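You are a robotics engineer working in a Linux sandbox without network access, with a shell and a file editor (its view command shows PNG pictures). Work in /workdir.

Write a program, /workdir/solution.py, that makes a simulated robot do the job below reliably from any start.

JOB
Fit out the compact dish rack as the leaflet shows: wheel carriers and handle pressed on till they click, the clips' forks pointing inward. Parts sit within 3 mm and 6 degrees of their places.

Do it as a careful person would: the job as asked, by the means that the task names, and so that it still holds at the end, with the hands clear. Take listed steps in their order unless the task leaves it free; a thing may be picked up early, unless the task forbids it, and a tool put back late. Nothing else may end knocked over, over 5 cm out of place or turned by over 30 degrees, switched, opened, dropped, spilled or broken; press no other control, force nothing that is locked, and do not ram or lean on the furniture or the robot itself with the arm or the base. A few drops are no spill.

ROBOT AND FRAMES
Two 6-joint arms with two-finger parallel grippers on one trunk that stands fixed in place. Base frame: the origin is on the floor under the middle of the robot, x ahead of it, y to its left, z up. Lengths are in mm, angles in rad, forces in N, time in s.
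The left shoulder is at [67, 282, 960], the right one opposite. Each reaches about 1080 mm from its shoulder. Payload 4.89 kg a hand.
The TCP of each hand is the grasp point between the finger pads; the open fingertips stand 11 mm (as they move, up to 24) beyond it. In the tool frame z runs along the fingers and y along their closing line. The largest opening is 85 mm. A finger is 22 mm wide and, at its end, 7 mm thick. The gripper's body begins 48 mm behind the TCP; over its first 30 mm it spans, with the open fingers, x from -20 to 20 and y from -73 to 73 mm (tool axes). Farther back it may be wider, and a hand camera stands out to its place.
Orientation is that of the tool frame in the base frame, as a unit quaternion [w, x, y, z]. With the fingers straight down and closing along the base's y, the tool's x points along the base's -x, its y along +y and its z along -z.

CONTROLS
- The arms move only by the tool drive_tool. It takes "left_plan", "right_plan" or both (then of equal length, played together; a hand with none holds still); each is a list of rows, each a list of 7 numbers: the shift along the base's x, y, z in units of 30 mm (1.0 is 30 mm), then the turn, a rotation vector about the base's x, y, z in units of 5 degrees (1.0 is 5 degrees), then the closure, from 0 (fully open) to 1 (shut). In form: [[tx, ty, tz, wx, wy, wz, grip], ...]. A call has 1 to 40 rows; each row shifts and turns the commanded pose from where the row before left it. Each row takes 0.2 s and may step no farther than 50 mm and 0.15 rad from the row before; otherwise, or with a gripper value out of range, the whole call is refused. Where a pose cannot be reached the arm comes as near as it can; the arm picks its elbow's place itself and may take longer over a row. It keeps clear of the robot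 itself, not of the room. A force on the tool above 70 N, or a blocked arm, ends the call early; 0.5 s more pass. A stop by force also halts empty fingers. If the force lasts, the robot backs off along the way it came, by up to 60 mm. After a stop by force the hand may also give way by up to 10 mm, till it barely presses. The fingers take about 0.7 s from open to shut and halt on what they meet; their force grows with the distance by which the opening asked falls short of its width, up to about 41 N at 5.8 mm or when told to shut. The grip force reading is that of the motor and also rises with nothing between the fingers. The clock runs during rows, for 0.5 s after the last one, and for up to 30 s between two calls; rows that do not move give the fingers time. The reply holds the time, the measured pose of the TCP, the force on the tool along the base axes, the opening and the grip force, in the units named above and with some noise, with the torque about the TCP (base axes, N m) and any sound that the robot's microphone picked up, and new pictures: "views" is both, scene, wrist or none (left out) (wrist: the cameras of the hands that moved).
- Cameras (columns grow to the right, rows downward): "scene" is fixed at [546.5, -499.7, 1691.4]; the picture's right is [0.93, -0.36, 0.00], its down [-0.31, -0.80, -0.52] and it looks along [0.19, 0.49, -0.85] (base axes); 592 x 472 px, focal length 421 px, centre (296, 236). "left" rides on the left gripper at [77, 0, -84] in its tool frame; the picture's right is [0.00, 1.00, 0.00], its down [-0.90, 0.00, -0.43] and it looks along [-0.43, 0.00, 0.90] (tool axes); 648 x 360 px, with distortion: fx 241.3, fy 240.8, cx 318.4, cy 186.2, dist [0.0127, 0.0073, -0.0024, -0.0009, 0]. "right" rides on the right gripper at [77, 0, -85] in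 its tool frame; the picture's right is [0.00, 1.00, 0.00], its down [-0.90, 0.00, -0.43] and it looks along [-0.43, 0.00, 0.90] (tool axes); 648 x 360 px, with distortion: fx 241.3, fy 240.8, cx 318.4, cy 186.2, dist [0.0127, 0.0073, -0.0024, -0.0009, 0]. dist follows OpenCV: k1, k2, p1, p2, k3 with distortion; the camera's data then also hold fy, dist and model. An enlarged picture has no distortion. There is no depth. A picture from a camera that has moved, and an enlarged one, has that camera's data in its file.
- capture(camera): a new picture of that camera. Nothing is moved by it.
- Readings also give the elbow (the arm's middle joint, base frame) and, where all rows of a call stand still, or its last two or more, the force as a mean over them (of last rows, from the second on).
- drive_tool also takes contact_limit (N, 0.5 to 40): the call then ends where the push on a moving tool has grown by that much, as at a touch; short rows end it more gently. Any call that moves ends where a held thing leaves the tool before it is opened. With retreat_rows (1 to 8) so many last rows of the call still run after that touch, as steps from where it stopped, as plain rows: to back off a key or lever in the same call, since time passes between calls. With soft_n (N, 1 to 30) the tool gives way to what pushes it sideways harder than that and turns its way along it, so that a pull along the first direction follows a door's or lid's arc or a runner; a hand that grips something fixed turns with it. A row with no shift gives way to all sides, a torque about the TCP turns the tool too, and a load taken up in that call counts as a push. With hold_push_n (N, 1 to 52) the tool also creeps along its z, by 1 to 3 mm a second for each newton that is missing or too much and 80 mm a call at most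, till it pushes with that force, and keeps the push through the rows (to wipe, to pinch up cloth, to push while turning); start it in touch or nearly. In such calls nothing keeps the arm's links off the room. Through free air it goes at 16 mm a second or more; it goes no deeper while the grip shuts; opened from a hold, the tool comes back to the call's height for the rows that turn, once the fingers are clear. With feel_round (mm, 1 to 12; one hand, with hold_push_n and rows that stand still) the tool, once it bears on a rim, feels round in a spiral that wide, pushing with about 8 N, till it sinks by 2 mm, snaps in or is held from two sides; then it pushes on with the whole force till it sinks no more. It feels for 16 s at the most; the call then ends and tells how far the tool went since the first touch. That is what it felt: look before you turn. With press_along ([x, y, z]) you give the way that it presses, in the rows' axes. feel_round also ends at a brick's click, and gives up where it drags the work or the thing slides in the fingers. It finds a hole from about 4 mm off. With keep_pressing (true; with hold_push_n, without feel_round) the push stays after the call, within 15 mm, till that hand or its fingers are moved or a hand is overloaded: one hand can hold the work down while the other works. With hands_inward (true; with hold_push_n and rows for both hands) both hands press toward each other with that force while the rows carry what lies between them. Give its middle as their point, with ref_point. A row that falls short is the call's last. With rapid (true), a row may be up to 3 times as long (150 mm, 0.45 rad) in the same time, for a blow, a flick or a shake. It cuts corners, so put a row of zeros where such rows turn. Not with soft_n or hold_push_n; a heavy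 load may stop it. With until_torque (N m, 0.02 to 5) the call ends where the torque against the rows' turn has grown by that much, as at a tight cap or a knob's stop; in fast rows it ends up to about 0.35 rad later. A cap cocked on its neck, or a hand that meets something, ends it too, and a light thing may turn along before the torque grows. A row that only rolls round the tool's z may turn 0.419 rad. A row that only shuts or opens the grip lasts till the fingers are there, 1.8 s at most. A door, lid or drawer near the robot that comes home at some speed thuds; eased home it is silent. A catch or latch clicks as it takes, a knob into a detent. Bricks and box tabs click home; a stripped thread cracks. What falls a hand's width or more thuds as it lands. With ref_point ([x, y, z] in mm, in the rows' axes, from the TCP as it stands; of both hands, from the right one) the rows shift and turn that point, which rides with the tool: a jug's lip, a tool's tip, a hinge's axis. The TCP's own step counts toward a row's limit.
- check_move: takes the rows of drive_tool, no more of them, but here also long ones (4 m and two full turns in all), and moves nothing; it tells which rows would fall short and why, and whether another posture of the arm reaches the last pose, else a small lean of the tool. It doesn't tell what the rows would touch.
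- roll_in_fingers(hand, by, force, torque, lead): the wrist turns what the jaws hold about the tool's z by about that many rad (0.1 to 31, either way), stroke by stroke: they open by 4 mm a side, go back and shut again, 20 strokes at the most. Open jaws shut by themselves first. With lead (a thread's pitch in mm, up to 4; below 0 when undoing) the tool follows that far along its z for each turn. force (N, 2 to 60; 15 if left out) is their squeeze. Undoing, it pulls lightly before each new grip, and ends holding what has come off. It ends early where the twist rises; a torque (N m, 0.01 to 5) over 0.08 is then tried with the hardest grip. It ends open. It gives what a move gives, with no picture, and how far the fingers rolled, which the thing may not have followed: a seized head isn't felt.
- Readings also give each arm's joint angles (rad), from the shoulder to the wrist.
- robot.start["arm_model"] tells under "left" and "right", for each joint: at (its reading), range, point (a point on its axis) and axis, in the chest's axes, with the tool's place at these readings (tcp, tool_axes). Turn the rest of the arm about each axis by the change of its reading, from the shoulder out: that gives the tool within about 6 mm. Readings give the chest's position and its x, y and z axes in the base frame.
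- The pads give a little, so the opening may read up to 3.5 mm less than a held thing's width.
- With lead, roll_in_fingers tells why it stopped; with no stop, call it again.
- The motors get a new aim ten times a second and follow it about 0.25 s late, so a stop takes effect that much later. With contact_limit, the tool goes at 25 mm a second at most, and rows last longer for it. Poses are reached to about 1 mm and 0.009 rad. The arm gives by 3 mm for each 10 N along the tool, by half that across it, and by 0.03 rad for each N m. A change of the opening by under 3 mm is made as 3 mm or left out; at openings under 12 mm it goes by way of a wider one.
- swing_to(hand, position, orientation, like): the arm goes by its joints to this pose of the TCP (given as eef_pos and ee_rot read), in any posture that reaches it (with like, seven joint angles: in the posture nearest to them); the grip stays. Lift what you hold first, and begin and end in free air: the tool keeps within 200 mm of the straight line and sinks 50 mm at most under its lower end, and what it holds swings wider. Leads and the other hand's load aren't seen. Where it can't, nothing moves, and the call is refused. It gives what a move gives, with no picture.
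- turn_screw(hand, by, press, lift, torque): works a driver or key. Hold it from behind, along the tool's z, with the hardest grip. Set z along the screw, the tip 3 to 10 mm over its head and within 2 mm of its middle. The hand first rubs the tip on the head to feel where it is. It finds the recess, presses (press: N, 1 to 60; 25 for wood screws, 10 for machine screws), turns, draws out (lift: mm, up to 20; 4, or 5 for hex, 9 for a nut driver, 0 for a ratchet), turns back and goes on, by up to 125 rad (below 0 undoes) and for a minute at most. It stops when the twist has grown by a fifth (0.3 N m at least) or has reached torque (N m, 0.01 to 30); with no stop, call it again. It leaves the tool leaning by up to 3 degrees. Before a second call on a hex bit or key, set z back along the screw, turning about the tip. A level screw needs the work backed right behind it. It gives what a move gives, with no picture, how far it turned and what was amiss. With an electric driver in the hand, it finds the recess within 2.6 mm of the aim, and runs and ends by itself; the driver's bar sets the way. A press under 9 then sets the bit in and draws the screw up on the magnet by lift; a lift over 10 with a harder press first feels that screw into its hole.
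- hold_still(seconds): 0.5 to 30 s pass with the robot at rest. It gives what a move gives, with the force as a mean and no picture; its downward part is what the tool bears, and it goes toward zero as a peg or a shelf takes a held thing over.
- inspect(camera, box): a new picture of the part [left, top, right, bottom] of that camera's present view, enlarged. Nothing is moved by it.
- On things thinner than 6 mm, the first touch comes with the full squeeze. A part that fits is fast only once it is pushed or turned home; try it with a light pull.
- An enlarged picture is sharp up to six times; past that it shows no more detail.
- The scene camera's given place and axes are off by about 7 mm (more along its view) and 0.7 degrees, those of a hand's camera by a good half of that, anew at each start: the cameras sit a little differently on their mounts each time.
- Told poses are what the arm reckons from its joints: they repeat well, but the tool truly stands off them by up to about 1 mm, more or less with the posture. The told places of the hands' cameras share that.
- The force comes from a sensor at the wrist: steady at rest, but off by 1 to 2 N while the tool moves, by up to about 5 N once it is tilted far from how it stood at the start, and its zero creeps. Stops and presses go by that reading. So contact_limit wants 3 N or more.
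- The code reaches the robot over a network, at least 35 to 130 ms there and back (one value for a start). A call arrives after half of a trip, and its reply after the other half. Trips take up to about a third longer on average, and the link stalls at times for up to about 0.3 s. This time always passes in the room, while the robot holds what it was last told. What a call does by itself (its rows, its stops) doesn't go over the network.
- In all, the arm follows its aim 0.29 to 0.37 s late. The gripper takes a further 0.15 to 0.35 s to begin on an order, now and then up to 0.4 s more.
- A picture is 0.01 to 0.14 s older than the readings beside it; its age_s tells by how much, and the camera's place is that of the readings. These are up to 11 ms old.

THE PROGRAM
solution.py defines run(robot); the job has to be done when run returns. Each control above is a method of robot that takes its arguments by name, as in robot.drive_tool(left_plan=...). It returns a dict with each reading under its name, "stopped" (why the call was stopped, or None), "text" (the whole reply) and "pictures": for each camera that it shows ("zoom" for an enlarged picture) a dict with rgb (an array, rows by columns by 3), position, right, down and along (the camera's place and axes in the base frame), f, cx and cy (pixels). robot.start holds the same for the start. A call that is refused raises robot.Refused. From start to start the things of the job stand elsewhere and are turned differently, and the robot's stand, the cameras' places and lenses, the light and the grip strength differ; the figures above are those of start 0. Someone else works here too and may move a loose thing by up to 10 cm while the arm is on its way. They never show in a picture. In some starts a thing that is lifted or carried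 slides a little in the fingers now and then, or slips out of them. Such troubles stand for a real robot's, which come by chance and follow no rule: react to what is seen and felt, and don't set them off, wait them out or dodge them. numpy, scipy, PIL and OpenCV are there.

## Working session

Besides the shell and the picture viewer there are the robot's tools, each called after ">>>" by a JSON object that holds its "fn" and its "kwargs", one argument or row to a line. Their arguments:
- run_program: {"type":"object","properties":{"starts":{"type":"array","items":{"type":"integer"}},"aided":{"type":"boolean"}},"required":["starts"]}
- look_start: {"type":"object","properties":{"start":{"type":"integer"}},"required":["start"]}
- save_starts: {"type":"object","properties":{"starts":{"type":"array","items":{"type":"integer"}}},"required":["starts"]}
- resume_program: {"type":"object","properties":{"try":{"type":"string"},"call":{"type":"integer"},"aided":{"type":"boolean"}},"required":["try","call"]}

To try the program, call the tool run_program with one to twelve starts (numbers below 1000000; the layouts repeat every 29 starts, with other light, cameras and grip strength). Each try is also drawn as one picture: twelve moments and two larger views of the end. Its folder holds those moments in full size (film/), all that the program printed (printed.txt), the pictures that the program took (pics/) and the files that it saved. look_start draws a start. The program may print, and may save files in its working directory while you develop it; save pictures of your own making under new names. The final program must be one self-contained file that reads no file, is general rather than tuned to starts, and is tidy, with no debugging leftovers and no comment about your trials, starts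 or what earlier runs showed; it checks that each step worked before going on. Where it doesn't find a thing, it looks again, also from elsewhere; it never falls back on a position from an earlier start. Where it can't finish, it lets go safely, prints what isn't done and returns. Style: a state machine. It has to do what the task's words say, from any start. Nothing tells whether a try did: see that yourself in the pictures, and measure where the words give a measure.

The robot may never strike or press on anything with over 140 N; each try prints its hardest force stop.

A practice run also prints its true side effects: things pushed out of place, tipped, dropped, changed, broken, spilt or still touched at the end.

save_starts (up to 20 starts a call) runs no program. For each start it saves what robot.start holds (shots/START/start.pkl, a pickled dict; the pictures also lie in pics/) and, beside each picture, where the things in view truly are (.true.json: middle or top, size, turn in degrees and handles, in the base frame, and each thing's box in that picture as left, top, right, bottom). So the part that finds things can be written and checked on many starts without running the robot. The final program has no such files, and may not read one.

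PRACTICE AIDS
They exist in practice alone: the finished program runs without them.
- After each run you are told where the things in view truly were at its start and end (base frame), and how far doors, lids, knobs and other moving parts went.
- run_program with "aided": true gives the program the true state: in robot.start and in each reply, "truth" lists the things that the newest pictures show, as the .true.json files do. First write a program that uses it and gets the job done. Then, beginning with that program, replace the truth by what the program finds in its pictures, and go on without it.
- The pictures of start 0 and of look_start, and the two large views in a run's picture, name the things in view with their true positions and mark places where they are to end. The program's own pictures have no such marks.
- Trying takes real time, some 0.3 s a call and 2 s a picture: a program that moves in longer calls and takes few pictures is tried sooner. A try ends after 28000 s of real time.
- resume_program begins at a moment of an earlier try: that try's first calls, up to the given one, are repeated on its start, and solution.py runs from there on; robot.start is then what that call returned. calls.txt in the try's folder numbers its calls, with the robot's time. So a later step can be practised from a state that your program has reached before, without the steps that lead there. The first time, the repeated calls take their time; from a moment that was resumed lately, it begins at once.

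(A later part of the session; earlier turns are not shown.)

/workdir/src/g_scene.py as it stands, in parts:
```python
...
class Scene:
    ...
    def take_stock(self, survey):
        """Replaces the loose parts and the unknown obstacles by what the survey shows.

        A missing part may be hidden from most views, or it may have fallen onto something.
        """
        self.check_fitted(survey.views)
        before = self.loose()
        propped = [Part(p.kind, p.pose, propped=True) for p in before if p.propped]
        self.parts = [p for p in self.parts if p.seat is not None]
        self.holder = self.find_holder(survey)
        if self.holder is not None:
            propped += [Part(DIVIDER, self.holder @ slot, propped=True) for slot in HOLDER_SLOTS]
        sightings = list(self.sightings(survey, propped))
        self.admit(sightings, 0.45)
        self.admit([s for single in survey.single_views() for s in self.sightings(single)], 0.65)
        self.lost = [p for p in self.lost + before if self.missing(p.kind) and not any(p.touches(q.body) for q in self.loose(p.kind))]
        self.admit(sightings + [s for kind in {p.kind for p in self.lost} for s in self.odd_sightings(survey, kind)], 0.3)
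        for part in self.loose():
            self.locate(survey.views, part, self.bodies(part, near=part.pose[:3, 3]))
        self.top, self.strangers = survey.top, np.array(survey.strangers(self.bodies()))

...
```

```bash
cd /workdir && sed -i 's/for s in self.sightings(single)\], 0.65)/for s in self.sightings(single)], 0.55)/' src/g_scene.py && cat src/f_arm.py src/h_plan.py
```

```text
# ---------------------------------------------------------------- arms

UPPER_ARM, FOREARM, WRIST_OFFSET, WRIST_AHEAD, WRIST_TO_TCP = 425.0, 392.1, 134.0, 100.0, 242.0
FULL_OPENING = 85.0
CAMERA_AXES = np.array([[0, 1, 0], [-0.9026, 0, -0.4305], [-0.4305, 0, 0.9026]]).T
DOWN = np.diag([-1.0, 1.0, -1.0])
FRAME_SIZE = np.array([648.0, 360.0])


class Mishap(Exception):
    """A step didn't work out."""


class Arm:
    """One arm with its gripper and camera.

    Joints are given as: azimuth, shoulder, elbow, wrist pitch, wrist lean and roll.
    """

    def __init__(self, robot, side):
        self.robot, self.side, self.reply = robot, side, robot.start
        self.inward = -1.0 if side == "left" else 1.0
        self.base = np.add(robot.start["chest position"], robot.start["arm_model"][side]["point"][0])
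        self.aim = self.pose
        self.parked = frame(turn(Z, -25 * self.inward) @ DOWN, (430, -560 * self.inward, 1080))
        self.opening, self.snags, self.heard = FULL_OPENING, [], set()
        picture = robot.start["pictures"][side]
        self.lens = picture["f"], np.array([picture["cx"], picture["cy"]])
        self.told_mount = frame(Rotation.from_matrix(CAMERA_AXES).as_matrix(),
                                apply(inverse(self.pose), picture["position"]))
        self.mount, self.finger_view = self.told_mount, None

    @property
    def pose(self):
        w, x, y, z = self.reply[self.side + "_ee_rot"]
        return frame(Rotation.from_quat([x, y, z, w]).as_matrix(), self.reply[self.side + "_eef_pos"])

    @property
    def width(self):
        return float(self.reply[self.side + "_width"])

    @property
    def force(self):
        return np.array(self.reply[self.side + "_wrist_force"], float)

    def height_over(self, tool):
        return self.pose[2, 3] - tool[2, 3]

    def joints_for(self, poses):
        """Joint angles for tool poses in the arm's usual posture, and whether they are within reach."""
        poses = np.asarray(poses)
        tool_x, tool_z = poses[..., :3, 0], poses[..., :3, 2]
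        wrist = poses[..., :3, 3] - WRIST_TO_TCP * tool_z - self.base
        radius = np.maximum(np.hypot(wrist[..., 0], wrist[..., 1]), WRIST_OFFSET)
        azimuth = np.arctan2(wrist[..., 1], wrist[..., 0]) - self.inward * np.arcsin(WRIST_OFFSET / radius)
        ahead = np.stack([np.cos(azimuth), np.sin(azimuth), 0 * azimuth], axis=-1)
        left = np.cross(Z, ahead)
        link = unit(np.cross(tool_z, left))
        inner = wrist - WRIST_AHEAD * link
        out, up = (inner * ahead).sum(-1), inner[..., 2]
        cosine = (out ** 2 + up ** 2 - UPPER_ARM ** 2 - FOREARM ** 2) / (2 * UPPER_ARM * FOREARM)
        elbow = np.arccos(np.clip(cosine, -1, 1))
        shoulder = np.arctan2(out, up) - np.arctan2(FOREARM * np.sin(elbow), UPPER_ARM + FOREARM * np.cos(elbow))
        pitch = np.arctan2(link[..., 2], (link * ahead).sum(-1))
        lean = np.arcsin(np.clip((tool_z * left).sum(-1), -1, 1))
        roll = np.arctan2((np.cross(link, tool_x) * tool_z).sum(-1), -(link * tool_x).sum(-1))
        within = (elbow > 0.16) & (elbow < 2.6) & (np.abs(roll) < 2.98) & (np.abs(lean) < 1.15) & (np.abs(pitch) < 1.3)
        meets_forearm = (-self.inward * lean > 0.92) & (pitch > -0.05)
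        return np.stack([azimuth, shoulder, elbow, pitch, lean, roll], axis=-1), within & ~meets_forearm

    def drawn_back(self, pose):
        """The pose, brought as much nearer as the arm needs to reach it."""
        back = unit((self.base - pose[:3, 3]) * (1, 1, 0))
        tries = np.array([shifted(pose, distance * back) for distance in range(0, 120, 4)])
        return tries[np.argmax(self.joints_for(tries)[0][:, 2] > 0.16)]

    def links(self, joints):
        """Tool poses for joint angles, with the elbow, the forearm's end and the two wrist centres."""
        azimuth, shoulder, elbow, pitch, lean, roll = np.moveaxis(np.asarray(joints, float)[..., None], -2, 0)
        ahead = np.cos(azimuth) * X + np.sin(azimuth) * Y
        left = np.cross(Z, ahead)
        bend = self.base + UPPER_ARM * (np.sin(shoulder) * ahead + np.cos(shoulder) * Z)
        end = bend + FOREARM * (np.sin(shoulder + elbow) * ahead + np.cos(shoulder + elbow) * Z)
        inner = end + self.inward * WRIST_OFFSET * left
        link = np.cos(pitch) * ahead + np.sin(pitch) * Z
        outer = inner + WRIST_AHEAD * link
        tool_z = np.cos(lean) * np.cross(left, link) + np.sin(lean) * left
        tool_x = -np.cos(roll) * link + np.sin(roll) * np.cross(tool_z, link)
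        poses = np.zeros(tool_z.shape[:-1] + (4, 4))
        poses[..., :3, :] = np.stack([tool_x, np.cross(tool_z, tool_x), tool_z, outer + WRIST_TO_TCP * tool_z], axis=-1)
        poses[..., 3, 3] = 1
        return poses, (bend, end, inner, outer)

    def follow(self, poses, step=40.0, rest=1, **options):
        """Drives through poses in rows of at most step mm. Returns why it stopped early, or None."""
        rows, last = [], self.aim
        for pose in poses:
            shift, rotation = pose[:3, 3] - last[:3, 3], rotation_between(last, pose)
            count = int(max(1, np.ceil(np.linalg.norm(shift) / step), np.ceil(np.linalg.norm(rotation) / 0.14)))
            rows += [[*(shift / 30 / count), *(np.degrees(rotation) / 5 / count)]] * count
            last = pose
        rows += [[0.0] * 6] * rest
        closure = 1 - self.opening / FULL_OPENING
        for first in range(0, len(rows), 40):
            plan = [[float(v) for v in (*row, closure)] for row in rows[first:first + 40]]
            self.reply = self.robot.drive_tool(**{self.side + "_plan": plan}, **options)
            self.heard.update(str(self.reply.get("heard", "")).replace(",", " ").split())
            if self.reply["stopped"]:
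                self.aim = self.pose
                return str(self.reply["stopped"])
        self.aim = last
        return None

    def settle(self, pose):
        """Goes to a pose nearby, and corrects by what the joints read."""
        for _ in range(3):
            shift, angle = gap(self.pose, pose)
            if shift > 0.6 or angle > 0.35:
                self.aim = self.pose
                self.follow([pose], step=15)
        self.aim = pose

    def set_opening(self, opening):
        if opening != self.opening:
            self.opening = float(opening)
            self.follow([], rest=3)

    def snap(self, box):
        reply = self.robot.inspect(camera=self.side, box=[int(round(v)) for v in box])
        return View(reply["pictures"]["zoom"], self.told_mount, self.mount, self.width)

    def look_at(self, points, margin):
        """An enlarged picture that holds the points with so many mm around them."""
        focal, centre = self.lens
        q = apply(inverse(self.pose @ self.mount), points)
        depth = np.maximum(q[:, 2:], 30)
        low = np.clip(focal * (q[:, :2] - margin) / depth + centre, 0, FRAME_SIZE).min(axis=0)
        high = np.clip(focal * (q[:, :2] + margin) / depth + centre, 0, FRAME_SIZE).max(axis=0)
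        size = FRAME_SIZE * np.clip(((high - low) / FRAME_SIZE).max(), 1 / 6, 1)
        low = np.clip((low + high - size) / 2, 0, FRAME_SIZE - size)
        return self.snap([*low, *(low + size)])


# ---------------------------------------------------------------- planning

HOVER, GAP, REGRASP_COST = 60.0, 14.0, 3.0

# One pick and place. goal is the part's pose after it; seat is None if that is on the table.
Move = namedtuple("Move", "cost part arm grasp goal seat")


def cheapest(moves):
    return min((move for move in moves if move and np.isfinite(move.cost)), key=lambda move: move.cost, default=None)


def tilt_of(tools):
    return np.degrees(np.arccos(np.clip(-tools[..., 2, 2], -1, 1)))


def hand_costs(arm, obstacles, tools, points, rise=HOVER):
    """What speaks against having the hand at these poses and rising from them; infinite where it can't."""
    joints, within = arm.joints_for(tools)
    above, also = arm.joints_for(shifted(tools, rise * Z))
    rows, costs = np.flatnonzero(within & also), np.full(len(tools), np.inf)
    strain = ramp(np.minimum(joints[rows, 2], above[rows, 2]), 0.55, 0.15) + ramp(np.abs(joints[rows, 5]), 2.8, 3.0)
    snags = sum(np.abs((tools[rows] - snag)[:, :3] / (0.15, 0.15, 0.15, 8)).max(axis=(1, 2)) < 1 for snag in arm.snags)
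    costs[rows] = (tilt_of(tools[rows]) / 40) ** 2 + 2 * strain + 3 * snags + obstacles.cost(arm, joints[rows], points)
    return costs


def free_places(scene, obstacles, kind, rest):
    """A resting part's poses at the roomiest place of each patch of table near the rack, and how cramped it is there."""
    room = obstacles.room * np.all(np.abs(PLACES - scene.rack[:2, 3]) < (220, 480), axis=-1)
    patches = np.arange(CELLS[0])[:, None] // 25 * CELLS[1] + np.arange(CELLS[1]) // 25
    places = [PLACES[cell] for cell in ndimage.maximum_position(room, patches, np.unique(patches[room > 20]))]
    centred = shifted(rest, middle_of(Body(kind.solids, rest)) * (-1, -1, 0))
    turned = np.array([frame(turn(Z, yaw), scene.table * Z) @ centred for yaw in range(0, 360, 15)])
    poses = np.reshape([shifted(turned, np.r_[place, 0]) for place in places], (-1, 4, 4))
    least = obstacles.room[cells_of(apply_each(poses, kind.points))].min(axis=1)
    return poses[least > 11], 0.5 * ramp(least[least > 11], 35, 10)


class Planner:
    """Finds the next move for one kind of part. A hold is one arm with one grasp."""

    def __init__(self, scene, kind, holds):
        self.scene, self.kind, self.holds = scene, kind, holds

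    def costs(self, obstacles, poses, rests, rise=HOVER):
        """For each pose of the part and each hold, the cost of having the hand there."""
        costs = np.full((len(poses), len(self.holds)), np.inf)
        for column, (arm, grasp) in enumerate(self.holds):
            rows = np.flatnonzero(np.take(grasp.fits, rests))
            if len(rows):
                points = hand_points(grasp.width, grasp.opening)
                costs[rows, column] = grasp.cost / 2 + hand_costs(arm, obstacles, poses[rows] @ grasp.tool, points, rise)
        return costs

    def at_part(self, obstacles, part):
        return self.costs(obstacles, part.pose[None], [self.kind.rest_of(part.pose)])[0] + (np.inf if part.askew else 0)

    def at_seats(self, obstacles):
        """The empty seats, the poses that the part may have on them, and their costs."""
        host = self.scene.host_of(self.kind).pose
        seats, poses = zip(*[(seat, host @ self.kind.seats[seat] @ twin)
                             for seat in self.scene.empty_seats(self.kind) for twin in self.kind.twins])
        lean = np.array([tilt_of(poses[0] @ grasp.tool) for _, grasp in self.holds])
        costs = self.costs(obstacles, np.array(poses), [0] * len(poses), self.kind.engage + GAP)
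        return seats, poses, costs + np.where(lean < self.kind.lean, 2 * (lean / self.kind.lean) ** 2, np.inf)

    def on_table(self, obstacles):
        """Poses for setting the part down in a steady rest, and their costs."""
        poses, costs = [], []
        for index, rest in self.kind.steady_rests():
            placed, cramped = free_places(self.scene, obstacles, self.kind, rest)
            poses.append(placed)
            costs.append(self.costs(obstacles, placed, np.full(len(placed), index)) + cramped[:, None])
        return np.concatenate(poses), np.concatenate(costs)

    def by_table(self, obstacles):
        """For each hold: what is left to pay if the part is set down and taken anew, and where to set it down."""
        poses, costs = self.on_table(obstacles)
        if not len(poses):
            return np.full(len(self.holds), np.inf), [None] * len(self.holds)
        left = to_seat = self.at_seats(obstacles)[2].min(axis=0)
        for _ in range(4):
            onward = costs + REGRASP_COST + (costs + left).min(axis=1, keepdims=True)
            left = np.minimum(to_seat, onward.min(axis=0))
        return onward.min(axis=0), poses[onward.argmin(axis=0)]

    def best_move(self, parts):
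        """The first move of the cheapest way to get one of these parts onto a seat, or None."""
        moves, picks = [], []
        for part in parts:
            obstacles = Obstacles(self.scene, part)
            picks.append(self.at_part(obstacles, part))
            seats, poses, costs = self.at_seats(obstacles)
            row, column = np.unravel_index((costs + picks[-1]).argmin(), costs.shape)
            moves.append(Move(costs[row, column] + picks[-1][column], part, *self.holds[column], poses[row], seats[row]))
        if min(move.cost for move in moves) > REGRASP_COST + 2.5 and np.isfinite(picks).any():
            left, goals = self.by_table(Obstacles(self.scene, parts[0] if len(parts) == 1 else None))
            for part, pick in zip(parts, picks):
                column = (pick + left).argmin()
                moves.append(Move(pick[column] + left[column], part, *self.holds[column], goals[column], None))
        return cheapest(moves)


def next_move(scene, arms, parts):
    """Plans with the usual grasps, and also with the best spare ones if those hardly get at any of the parts."""
    kind = parts[0].kind
    holds = list(itertools.product(arms, kind.grasps))
    picks = [Planner(scene, kind, holds).at_part(Obstacles(scene, part), part).min() for part in parts]
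    move = Planner(scene, kind, holds).best_move(parts) if min(picks) < 5 else None
    if move is None:
        for part in parts:
            spare = list(itertools.product(arms, kind.spare_grasps(kind.rest_of(part.pose))))
            costs = Planner(scene, kind, spare).at_part(Obstacles(scene, part), part)
            holds += [spare[k] for k in costs.argsort()[:8] if np.isfinite(costs[k])]
        move = Planner(scene, kind, holds).best_move(parts)
    return move


def way_out(scene, arms, move):
    """The move that sets a held part down where it is best taken anew, or else back where it was."""
    kind = move.part.kind
    holds = [*itertools.product(arms, kind.grasps), (move.arm, move.grasp)]
    left, goals = Planner(scene, kind, holds).by_table(Obstacles(scene, move.part))
    return move._replace(goal=goals[-1] if np.isfinite(left[-1]) else move.part.pose, seat=None)


def pinches_on(scene, arms, part):
    """The best few ways to take a part as it lies by any two opposite faces, as moves without a goal."""
    around, above = Obstacles(scene, part), Obstacles(scene)
    moves = []
    for (axis, width, middles), play in itertools.product(part.kind.opposite_faces, (4, 8, 13)):
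        closing, opening = part.pose[:3, :3] @ axis, width + 2 * play
        if abs(closing[2]) > 0.75 or opening > FULL_OPENING:
            continue
        tools = []
        for angle, side in itertools.product(range(-45, 46, 9), BOTH):
            along = turn(closing, angle) @ unit(closing[2] * closing - Z)
            R = np.column_stack([np.cross(side * closing, along), side * closing, along])
            tools += [frame(R, middle + (3 - fingertip(width)) * along) for middle in apply(part.pose, middles)]
        tools = np.array(tools)
        bearing, blocked = (part.kind.pad_areas(inverse(part.pose) @ tools, w) for w in (width, width + 5))
        flimsy = np.where(blocked.any(axis=1), np.inf, 150 / np.maximum(bearing.min(axis=1), 1))
        for arm in arms:
            costs = flimsy + hand_costs(arm, around, tools, hand_points(width, opening)) + play / 10
            costs[np.isinf(hand_costs(arm, above, tools, hand_points(opening, opening)))] = np.inf
            grasp = Grasp(inverse(part.pose) @ tools[costs.argmin()], width, opening, 0, ())
            moves.append(Move(costs.min(), part, arm, grasp, None, None))
    return sorted((move for move in moves if move.cost < 15), key=lambda move: move.cost)


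def next_rescue(scene, arms, part):
    """A move that lifts a part out of a tight place and sets it on the table, turned as it is, or None."""
    obstacles = Obstacles(scene, part)
    for move in pinches_on(scene, arms, part):
        points = hand_points(move.grasp.width, move.grasp.opening)
        lowest = min(apply(part.pose, part.kind.corners)[:, 2].min(), apply(part.pose @ move.grasp.tool, points)[:, 2].min() - 1)
        poses, cramped = free_places(scene, obstacles, part.kind, shifted(part.pose, -lowest * Z))
        away = np.linalg.norm(poses[:, :3, 3] - part.pose[:3, 3], axis=1)
        costs = hand_costs(move.arm, obstacles, poses @ move.grasp.tool, points) + 4 * cramped + np.abs(away - 150) / 400
        if np.isfinite(costs).any():
            return move._replace(goal=poses[costs.argmin()])
    return None


def next_clearing(scene, arms, part):
    """A move that takes away one of the parts that keep the hands from getting at this one, or None."""
    def distance(other):
        return np.linalg.norm(apply(other.pose, other.kind.points)[:, None, :2] - apply(part.pose, part.kind.points)[:, :2], axis=2).min()

    movable = [p for p in scene.parts if p is not part and (p.seat is None or p.kind is TINE_ROW)]
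    near, cleared = sorted((p for p in movable if distance(p) < 45), key=distance), copy.copy(scene)
    cleared.parts = [p for p in scene.parts if p not in near]
    if not near or not pinches_on(cleared, arms, part):
        return None
    return next(filter(None, (next_rescue(scene, arms, other) for other in near)), None)


def way_up(scene, move):
    """The shift that brings a grasped part out from under whatever would catch it as it rises."""
    part, heights = move.part, Obstacles(scene, move.part).tight
    hand = apply(move.grasp.tool, hand_points(move.grasp.width, move.grasp.width))
    shifts = np.array([[turn(Z, way) @ X * length + 3 * Z for length in range(0, 31, 3)] for way in range(0, 360, 15)])
    points = apply(part.pose, np.concatenate([part.kind.points, part.kind.corners, hand])) + shifts[:, :, None]
    caught, close = ((h[cells_of(points)] > points[..., 2] + 3).sum(axis=-1) for h in (heights, cv2.dilate(heights, disc(4))))
    costs = np.maximum.accumulate(caught, axis=1) + np.sqrt(close) + np.linalg.norm(shifts, axis=-1) / 8
    return shifts.reshape(-1, 3)[np.where(caught == 0, costs, np.inf).argmin()]


def fingertips_on(spot, R):
    """The tool pose, so turned, in which the shut fingertips bear on a spot from above."""
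    points = hand_points(0, 0) @ R.T
    return frame(R, spot - points[points[:, 2] < points[:, 2].min() + 0.5].mean(axis=0))


def fingertip_holds(scene, arm, part):
    """The best few poses in which the shut fingertips bear on a low, level face of the part, and their costs."""
    window, relief = scene.relief(part.body)
    level = (relief > 0) & (relief < 25) & (cv2.erode(relief, disc(2), borderValue=0) > cv2.dilate(relief, disc(6)) - 0.5)
    if not level.any():
        return []
    spots = spread_out(np.dstack([PLACES[window], scene.table + relief])[level], 12)
    points, (x, y, _) = hand_points(0, 0), spots[0] - arm.base
    tools = []
    for side, tilt, roll in itertools.product((-25, 0, 25), range(0, 41, 5), range(0, 360, 15)):
        R = turn(Z, np.degrees(np.arctan2(y, x)) + side) @ turn(Y, -tilt) @ turn(Z, roll) @ DOWN
        bearing = fingertips_on(0, R)
        tools += [shifted(bearing, spot) for spot in spots]
    tools = np.array(tools)
    offset = np.linalg.norm(apply_each(tools, [fingertip(0) * Z])[:, 0] - middle_of(part.body), axis=1)
    costs = hand_costs(arm, Obstacles(scene), shifted(tools, 4 * Z), points) + offset / 25
    return [(tools[k], costs[k]) for k in costs.argsort()[:30] if np.isfinite(costs[k])]


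def next_drag(scene, arms, part):
    """A move that slides a part under the shut fingertips to where it is easier to grasp, or None."""
    kind, obstacles = part.kind, Obstacles(scene, part)
    shifts = np.array([[turn(Z, way) @ X * length for length in range(10, 171, 10)] for way in range(0, 360, 15)])
    points, centre = apply(part.pose, kind.points), middle_of(part.body)
    room = obstacles.room[cells_of(points + shifts[:, :, None])].min(axis=-1)
    free = np.minimum.accumulate(room, axis=1) >= np.clip(obstacles.room[cells_of(points)].min() - 2, 1, 8)
    if not free.any():
        return None
    planner, ends = Planner(scene, kind, list(itertools.product(arms, kind.grasps))), np.full(free.shape, np.inf)
    ends[free] = 0.01 * np.min([np.linalg.norm(centre + shifts[free] - arm.base, axis=1) for arm in arms], axis=0)
    for yaw in (-0.35, 0, 0.35):
        poses = np.array([twist(np.r_[shift, yaw * Z], centre) @ part.pose for shift in shifts[free]])
        ends[free] += planner.costs(obstacles, poses, [kind.rest_of(part.pose)] * len(poses)).min(axis=1).clip(0, 8) / 3
    ends[:, :2] = np.inf
    moves = []
    for arm in arms:
        for tool, cost in fingertip_holds(scene, arm, part):
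            along = np.full(free.shape, np.inf)
            along[free] = hand_costs(arm, obstacles, np.array([shifted(tool, s) for s in shifts[free]]), hand_points(0, 0))
            costs = (cost + np.maximum.accumulate(along, axis=1)) / 2 + ends
            best = np.unravel_index(costs.argmin(), costs.shape)
            grasp = Grasp(inverse(part.pose) @ tool, 0, 0, 0, ())
            moves.append(Move(costs[best], part, arm, grasp, shifted(part.pose, shifts[best]), None))
    return cheapest(moves)


def next_tipping(scene, arms, part):
    """A move that pushes a wheel carrier off its head by the wheels, or None. No grasp can turn it from there."""
    if part.kind is not CARRIER or part.pose[2, 2] > -0.9:
        return None
    obstacles, span, moves = Obstacles(scene, part), 62.0, []
    for arm, side, roll in itertools.product(arms, BOTH, CARRIER.twins):
        grasp = Grasp(frame(None, (-24 * side, 0, 6 - fingertip(span))) @ roll, 0, span, 0, ())
        poses = np.array([shifted(part.pose, side * distance * part.pose[:3, 0]) for distance in (0, 15, 30, 48)])
        room = obstacles.room[cells_of(apply_each(poses[2:], CARRIER.points))].min()
        cost = hand_costs(arm, obstacles, poses[:3] @ grasp.tool, hand_points(span, span)).max() + ramp(room, 35, 10)
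        moves.append(Move(cost if room > 8 else np.inf, part, arm, grasp, poses[2], None))
    return cheapest(moves)


def options(scene, arms, kind, may_rescue):
    """The moves that may come next for a kind of part, best first; None for one that can't be made.

    What lies in the rack is taken out before all else.
    """
    for parts, on_table in ((scene.strays(), False), (scene.loose(kind), True)):
        due = [part for part in parts if part.kind is kind]
        if due:
            yield next_move(scene, arms, due)
        for plan in (next_tipping, next_drag) if on_table else ():
            yield cheapest(plan(scene, arms, part) for part in due if not part.propped)
        for plan, part in itertools.product((next_rescue, next_clearing), parts if may_rescue else ()):
            yield plan(scene, arms, part)


def climb(arm, pose, points, level):
    """Poses that lead up till all the points are above the level, drawing back where the arm is too short."""
    poses, rise = [pose], level - apply(pose, points)[:, 2].min()
    for step in np.diff(np.linspace(0, rise, int(np.ceil(max(rise, 0) / 25)) + 1)):
        poses.append(arm.drawn_back(shifted(poses[-1], step * Z)))
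    return poses


def route(arm, obstacles, goal, points):
    """Poses that lead up, across and down to the goal, with a short halt at each corner."""
    for level in obstacles.table + np.array([105, 145, 190, 240, 300, 360]):
        up, down = (climb(arm, pose, points, level) for pose in (arm.pose, goal))
        start, end = arm.joints_for([up[-1], down[-1]])[0]
        across = np.linspace(start, end, int(np.abs((end - start) / (0.04, 0.06, 0.07, 0.1, 0.1, 0.12)).max()) + 2)
        slanting = [pose for leg in (up, down) for pose in leg if np.any(pose[:2, 3] != leg[0][:2, 3])]
        if obstacles.passable(arm, across, points) and not (
                slanting and np.isinf(obstacles.cost(arm, arm.joints_for(slanting)[0], points)).any()):
            return up[1:] + list(arm.links(across)[0]) + down[::-1]
    raise Mishap("the %s arm finds no free way" % arm.side)
```

```bash
cd /workdir && sed -n 16,200p src/a_geometry.py; cat src/c_shapes.py; cat build.sh lint.py
```

```text
from scipy.spatial import ConvexHull
from scipy.spatial.transform import Rotation

# ---------------------------------------------------------------- geometry

X, Y, Z = np.eye(3)


def turn(axis, degrees):
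    return Rotation.from_rotvec(np.radians(degrees) * np.asarray(axis, float)).as_matrix()


def frame(rotation=None, position=(0, 0, 0)):
    T = np.eye(4)
    if rotation is not None:
        T[:3, :3] = rotation
    T[:3, 3] = position
    return T


def inverse(T):
    return frame(T[:3, :3].T, -T[:3, :3].T @ T[:3, 3])


def apply(T, points):
    return np.asarray(points, float) @ T[:3, :3].T + T[:3, 3]


def apply_each(poses, points):
    return points @ np.swapaxes(poses[:, :3, :3], 1, 2) + poses[:, None, :3, 3]


def shifted(T, shift):
    moved = np.array(T, float)
    moved[..., :3, 3] += shift
    return moved


def twist(six, centre=np.zeros(3)):
    """A shift (mm) and a turn (rad) about centre, as one transform."""
    R = Rotation.from_rotvec(six[3:]).as_matrix()
    return frame(R, six[:3] + centre - R @ centre)


def rotation_between(A, B):
    return Rotation.from_matrix(B[:3, :3] @ A[:3, :3].T).as_rotvec()


def gap(A, B):
    """How far two poses lie apart, in mm and in degrees."""
    return np.linalg.norm(A[:3, 3] - B[:3, 3]), np.degrees(np.linalg.norm(rotation_between(A, B)))


def unit(v):
    return v / np.maximum(np.linalg.norm(v, axis=-1, keepdims=True), 1e-9)


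def ramp(value, zero, one):
    return np.clip((value - zero) / (one - zero), 0.0, 1.0)


def spread_out(points, count):
    """So many of the points, as far from each other as may be."""
    chosen, distance = [0], np.full(len(points), np.inf)
    for _ in range(min(count, len(points)) - 1):
        distance = np.minimum(distance, np.linalg.norm(points - points[chosen[-1]], axis=1))
        chosen.append(distance.argmax())
    return points[chosen]


class Solid:
    """A convex piece: the hull of its corners, grown by a radius. Only traced ones give edges."""

    def __init__(self, corners, tint, radius=0.0, traced=True):
        self.corners, self.tint = np.asarray(corners, float), tint
        self.radius, self.traced = radius, traced
        points = self.corners
        if len(points) == 2:
            along = unit(points[1] - points[0])
            side = unit(np.cross(along, (0.3, 0.5, 0.81)))
            ring = [turn(along, a) @ side * 0.01 for a in range(0, 360, 45)]
            points = (points[:, None] + ring).reshape(-1, 3)
        planes = ConvexHull(points).equations
        planes = planes[np.unique(planes.round(4) + 0.0, axis=0, return_index=True)[1]]
        self.planes = planes - (0, 0, 0, radius)


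Body = namedtuple("Body", "solids pose")


def about(half, middle=0.0):
    return middle - half, middle + half


def box(x, y, z, tint, radius=0.0, traced=True):
    spans = [(min(s) + radius, max(s) - radius) for s in (x, y, z)]
    return Solid(list(itertools.product(*spans)), tint, radius, traced)


def rod(start, end, radius, tint):
    return Solid([start, end], tint, radius)


def corners_of(solids):
    return np.concatenate([s.corners + sign * s.radius * axis
                           for s in solids for sign in (-1, 1) for axis in (X, Y, Z)])


def middle_of(body):
    corners = apply(body.pose, corners_of(body.solids))
    return (corners.min(axis=0) + corners.max(axis=0)) / 2


def depth_inside(solids, points):
    """How deep points lie in the solids; negative outside."""
    return np.max([-(points @ s.planes[:, :3].T + s.planes[:, 3]).max(axis=-1) for s in solids], axis=0)


def first_hit(body, origins, ways):
    """Distance along each ray to the first solid of body, and that solid's index."""
    local = inverse(body.pose)
    origins, ways = np.atleast_2d(apply(local, origins)), np.atleast_2d(ways) @ local[:3, :3].T
    count = len(origins + ways)
    nearest, which = np.full(count, np.inf), np.full(count, -1)
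    for index, solid in enumerate(body.solids if count else ()):
        slope = solid.planes[:, :3] @ ways.T
        slope[np.abs(slope) < 1e-9] = 1e-9
        reach = -(solid.planes[:, :3] @ origins.T + solid.planes[:, 3:]) / slope
        enter = np.where(slope < 0, reach, 0).max(axis=0)
        hit = (enter < np.where(slope > 0, reach, np.inf).min(axis=0)) & (enter < nearest)
        nearest[hit], which[hit] = enter[hit], index
    return nearest, which


# ---------------------------------------------------------------- shapes
# Every shape stands on its origin with z up, as it does in the finished rack.

BOTH = (-1, 1)
PEG_ROWS = (-38.8, 1.2, 41.2, 81.2, 121.2)
POSTS = (21.1, 101.1)
GROOVES = (-47.2, 0.0, 47.2)


def rack_shape():
    solids = [box(about(130.5), about(163.8), (0, 19.7), "wood")]
    for s in BOTH:
        for z in (22, 64.9, 97.7):
            solids += [rod((118 * s, -141, z), (118 * s, 141, z), 2, "wire"),
                       rod((-105, 154.2 * s, z), (105, 154.2 * s, z), 2, "wire")]
        solids += [rod((118 * s, y, 32), (118 * s, y, 97), 2, "wire") for y in range(-140, 141, 40)]
        solids += [rod((x, 154.2 * s, 32), (x, 154.2 * s, 97), 2, "wire") for x in (-85, -30, 30, 85)]
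        solids += [rod((30 * s, -144, 22), (30 * s, 144, 22), 2, "wire"),
                   box((76.4 * s, 102.5 * s), (-145, 139), (24, 27.8), "dark"),
                   box((96 * s, 101 * s), (-139, -80), (27.8, 40), "dark", traced=False),
                   box((76.4 * s, 96 * s), (-144.3, -139.3), (27.8, 40), "dark", traced=False),
                   box((76.4 * s, 96 * s), (-79.5, -74.5), (27.8, 40), "dark", traced=False),
                   box((120.5 * s, 130.5 * s), about(105), (19.7, 26), "wood", traced=False),
                   box(about(12), (156.5 * s, 163.8 * s), (19.7, 26), "wood", traced=False)]
        for t in BOTH:
            solids += [box(about(12, 64 * s), (152.4 * t, 188 * t), (31.6, 31.7), "steel"),
                       box(about(11.2, 64 * s), (153 * t, 187.2 * t), (22, 31), "table", traced=False),
                       box(about(7, 64 * s), about(2, 180 * t), (31.7, 47.7), "steel", traced=False)]
    solids += [rod((-108, y, 22.5), (108, y, 22.5), 2, "wire") for y in range(-140, 141, 40)]
    for y in POSTS:
        solids += [box(about(9.8, 118), about(9.8, y), (93.7, 103.7), "dark", 0.8),
                   box(about(3.5, 118), about(3.5, y), (103.7, 119.7), "dark", 0.8)]
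    return solids + [box(about(6.7, -118), about(44), (101.6, 101.7), "steel"),
                     box(about(6.2, -118), about(43.5), (94, 101), "table", traced=False),
                     box(about(2, -118), about(24.7), (101.7, 117.7), "steel", traced=False)]


def carrier_shape():
    solids = [box(about(9.8), about(18), (16, 34.5), "grey"), box(about(9.9), about(18), (34, 46), "grey", 1.5)]
    angles = np.radians(np.arange(0, 360, 15))
    for s in BOTH:
        solids.append(Solid([(x, 34.7 * s + 16 * np.cos(a), 16 + 16 * np.sin(a))
                             for x in about(6.5) for a in angles], "white"))
        solids += [box((7.3 * t, 9.8 * t), (17.5 * s, 39.6 * s), (13.2, 23.8), "grey") for t in BOTH]
    return solids


def tine_shape():
    solids = [box(about(6), about(16), (4, 64), "blue", 1.5), rod((0, -77, 8.2), (0, 77, 8.2), 2.5, "wire")]
    for s in BOTH:
        solids.append(box(about(12), about(8, 85 * s), (0, 14), "blue", 0.5))
        solids += [rod((0, y * s, 10), (0, y * s, 60.5), 1.8, "wire") for y in (34.4, 51.6, 68.8)]
    return solids


def basket_shape():
    solids = [box(about(28), about(94), (0, 3), "dark", traced=False)]
    for s in BOTH:
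        solids += [box((26 * s, 29 * s), about(95), (74.9, 75), "grey"),
                   box(about(29), (92 * s, 95 * s), (74.9, 75), "grey"),
                   box((26 * s, 29 * s), about(95), (0, 74.9), "dark"),
                   box(about(29), (92 * s, 95 * s), (0, 74.9), "dark")]
        solids += [box((22 * s, 26 * s), about(5, y), (3, 73), "dark", traced=False) for y in GROOVES]
    return solids


def divider_shape():
    return [box(about(1.5), about(25.5), (0, 72), "pale"), box(about(3), about(16), (72, 92), "white", 1)]


def clip_shape():
    prong = ((4.2, 26), (9.9, 26), (3.4, 42), (9.9, 46), (7.7, 49.7), (8.3, 49.7))
    return ([box(about(10), about(10), (0, 18), "white", 0.5), box(about(10), (10, 26), (0, 5), "white", 0.5),
             box(about(3.8), about(3.8), (18, 18.05), "hole"), box(about(4.3), about(4.3), (-0.05, 0), "hole")]
            + [Solid([(x * s, y, z) for x, y in prong for z in (0, 5)], "white") for s in BOTH])


def handle_shape():
    return ([box(about(9), about(55), (0, 28), "blue", 0.5), box(about(2.5), about(25), (-0.05, 0), "slot", traced=False)]
            + [box((9 * s, 9.2 * s), about(46.3), (6, 21.1), "steel") for s in BOTH])


def holder_shape():
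    return [box(about(60), about(34), (0, 26), "wood")]


def fingertip(width):
    """How far the fingertips stand beyond the TCP at this opening."""
    return np.sqrt(57.15 ** 2 - (width / 2 - 5) ** 2) - 32.3


def finger_shape(width):
    """Both fingers in the tool frame. Each pad has a light strip on the side that faces the camera."""
    tip, solids = fingertip(width), []
    profile = [(s * x, tip - z) for s in BOTH for x, z in ((11, 37), (11, 3.5), (10, 1), (7.5, 0))]
    for s in BOTH:
        def across(near, far):
            return s * (width / 2 - 0.4 + near), s * (width / 2 - 0.4 + far)

        solids += [Solid([(x, y, z) for x, z in profile for y in across(0, 7)], "black"),
                   box((11, 11.05), across(0, 7), (tip - 37, tip - 2.5), "grey"),
                   box(about(8), across(6, 14), (tip - 40, tip - 5), "black", traced=False),
                   box(about(8), across(-1.5, 18), (tip - 60, tip - 38), "black", traced=False),
                   box(about(15), across(3, 38), (-70, tip - 43), "black", traced=False)]
    return solids


RACK, HOLDER = rack_shape(), holder_shape()
BOARD = RACK[:1]

# Only its slot and a seam tell the handle from one that is turned over. Each: middle, half length, half width.
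HANDLE_MARKS = ([((0, 0, 0), 20 * Y, 7 * X)] + [((0, 55 * t, 18), 6 * X, 4.5 * Z) for t in BOTH]
                + [((9 * s, 51 * t, 18), 2 * Y, 4.5 * Z) for s in BOTH for t in BOTH])
TURNED_OVER = frame(turn(Y, 180), (0, 0, 28))
HOLDER_SLOTS = [frame(None, (x, 0, 5)) for x in (-40, 0, 40)]


def skin(front, back, pitch):
    """Points on the faces of a piece that tapers between two rectangles, each (x span, y span, z)."""
    (front_low, front_high), (back_low, back_high) = [np.array([x, y, (z, z)], float).T for x, y, z in (front, back)]
    sizes = np.maximum(np.abs(front_high - front_low), np.abs(back_high - back_low)) + abs(back[2] - front[2]) * Z
    shares = np.stack(np.meshgrid(*[np.linspace(0, 1, int(np.ceil(n / pitch)) + 1) for n in sizes]), axis=-1).reshape(-1, 3)
    shares = shares[(shares[:, :2] % 1 == 0).any(axis=1) | (shares[:, 2] == 0)]
    depth = shares[:, 2:]
    return (front_low + shares * (front_high - front_low)) * (1 - depth) + (back_low + shares * (back_high - back_low)) * depth


@functools.lru_cache(maxsize=None)
def hand_points(width, opening):
    """Points on the hand, in the tool frame, that cover its fingers from this opening down to this width."""
    tip, inner, outer = fingertip(width), width / 2 + 0.8, opening / 2
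    pad, backing = (inner, outer + 7), (outer + 7, outer + 13.5)
    finger = np.concatenate([
        skin((about(8), pad, tip), (about(11), pad, tip - 3.2), 4),
        skin((about(11), pad, tip - 7), (about(11), pad, tip - 38), 6),
        skin((about(7.5), backing, tip - 6), (about(8), backing, tip - 38), 8),
        skin((about(15), (inner, outer + 20), tip - 39), (about(16), (inner, outer + 36), tip - 47), 8),
        skin((about(16), (inner, outer + 37), tip - 54), (about(22), (0, 79), -62), 12)])
    return np.concatenate([
        finger, finger * (1, -1, 1),
        skin((about(22), about(79), -70), (about(24), about(79), -100), 15),
        skin((about(38), about(40), -85), (about(42), about(42), -230), 22),
        skin(((-60, -35), about(30), -84), ((-60, -35), about(30), -128), 15),
        skin(((62, 97), about(18), -83), ((40, 106), about(18), -124), 15)])
#!/bin/bash
cd /workdir; cat src/*.py "$@" > solution.py
import dis,builtins,types,sys,re
src=open('solution.py').read(); g={}; code=compile(src,'solution.py','exec'); exec(code,g)
used=set(); attrs=set()
def walk(c):
    for i in dis.get_instructions(c):
        if i.opname in('LOAD_GLOBAL','LOAD_NAME'):
            used.add(i.argval)
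            if i.opname=='LOAD_GLOBAL' and i.argval not in g and not hasattr(builtins,i.argval): print('undefined',i.argval,c.co_name)
    for k in c.co_consts:
        if isinstance(k,types.CodeType): walk(k)
walk(code)
print('unused',[n for n in g if n not in used and not n.startswith('__')])
print('unused methods',[m for m in re.findall(r'    def (\w+)',src) if len(re.findall(r'\b'+m+r'\b',src))<2])
print('self attrs never set',sorted({a for a in re.findall(r'(?:self|arm|scene|kind|part)\.(\w+)',src) if not re.search(r'def '+a+r'\b|self\.'+a+r'\b[\w., ]* = |[" ]'+a+r'[" ]',src)}))
print('long lines',sum(len(l)>130 for l in src.split('\n')))
```

```bash
cd /workdir && grep -n '.\{121,\}' src/*.py | grep -v '#DEV' | awk -F: '{print $1":"$2":"length($0)-length($1)-length($2)-2}' | awk -F: '$3>120' | wc -l; grep -n '.\{131,\}' src/*.py | grep -v '#DEV'
```

```text
63
src/c_u_kinds.py:25:    def __init__(self, name, solids, rests, sites, spare_sites, seats, engage, touch, lean, host=None, clicks=False, symmetric=True):
src/c_u_kinds.py:63:        return 4 * np.column_stack([(depth_inside(self.solids, apply_each(tools, pad * (1, s, 1))) > 0).sum(axis=1) for s in BOTH])
src/d_view.py:57:                 "dark": plain * ramp(light, 0.7, 0.3), "pale": ramp(warm, -0.2, -0.35) * ramp(light, -0.2, 0.1), "hole": ramp(light, 1.0, 0.5), "slot": ramp(light, -0.6, -1.1),
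src/d_view.py:146:    places = np.arange(-span, span + 1) + np.clip((before - after) / np.minimum(2 * (before - 2 * slope + after), -1e-6), -0.5, 0.5)
src/d_view.py:148:    return across, places, peak * agrees * ramp(sharpness, 0.03, 0.12) * (0.6 + 0.4 * slope / slope.max(axis=1, keepdims=True).clip(1e-6))
src/e_find.py:94:                merit *= np.mean([self.shows(tint, p[2])[c] * trust[c] for p, c in zip(points, under)], axis=0) ** (1 / len(groups))
src/e_find.py:101:            found.append((merits[k, n], frame(turn(Z, yaws[k]), np.r_[places[n], self.table]) @ shifted(rest, np.r_[-anchor[2], 0])))
src/e_find.py:115:        votes = [o * (1 - np.float32(0.5) * v.silhouette(others, 1.0)) - np.float32(0.3) * m["timber"] for o, v, m in zip(own, self.views, self.masks)]
src/e_find.py:116:        core = [np.insert(PLACES[allowed & (sum(self.laid_out(votes, h)) > 0.5 * np.maximum(self.shows("seen", h), 1.5))], 2, h, axis=1)
src/e_find.py:130:                    values = cv2.remap(cv2.GaussianBlur(vote / 255, (0, 0), blur / 2), pixels.astype(np.float32), None, cv2.INTER_LINEAR)
src/e_find.py:185:    depths = {tint: ndimage.distance_transform_edt(tints == tint) * pitch for tint in sorted(set(tints.ravel()) - {"table", "wire", "hole", "slot"})}
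src/g_scene.py:63:    A divider that is seen edge-on shows little but its tip. The handle may slide far along its length and still look much the same.
src/g_scene.py:118:        return [p for p in self.loose() if p.propped and np.all(np.abs(apply(inverse(self.rack), middle_of(p.body))[:2]) < (135, 200))]
src/g_scene.py:263:        self.lost = [p for p in self.lost + before if self.missing(p.kind) and not any(p.touches(q.body) for q in self.loose(p.kind))]
src/h_plan.py:171:        return np.linalg.norm(apply(other.pose, other.kind.points)[:, None, :2] - apply(part.pose, part.kind.points)[:, :2], axis=2).min()
src/i_job.py:425:        undone = ["%d x %s" % (len(self.scene.empty_seats(kind)), kind.name) for kind in LEAFLET_ORDER if self.scene.empty_seats(kind)]
```

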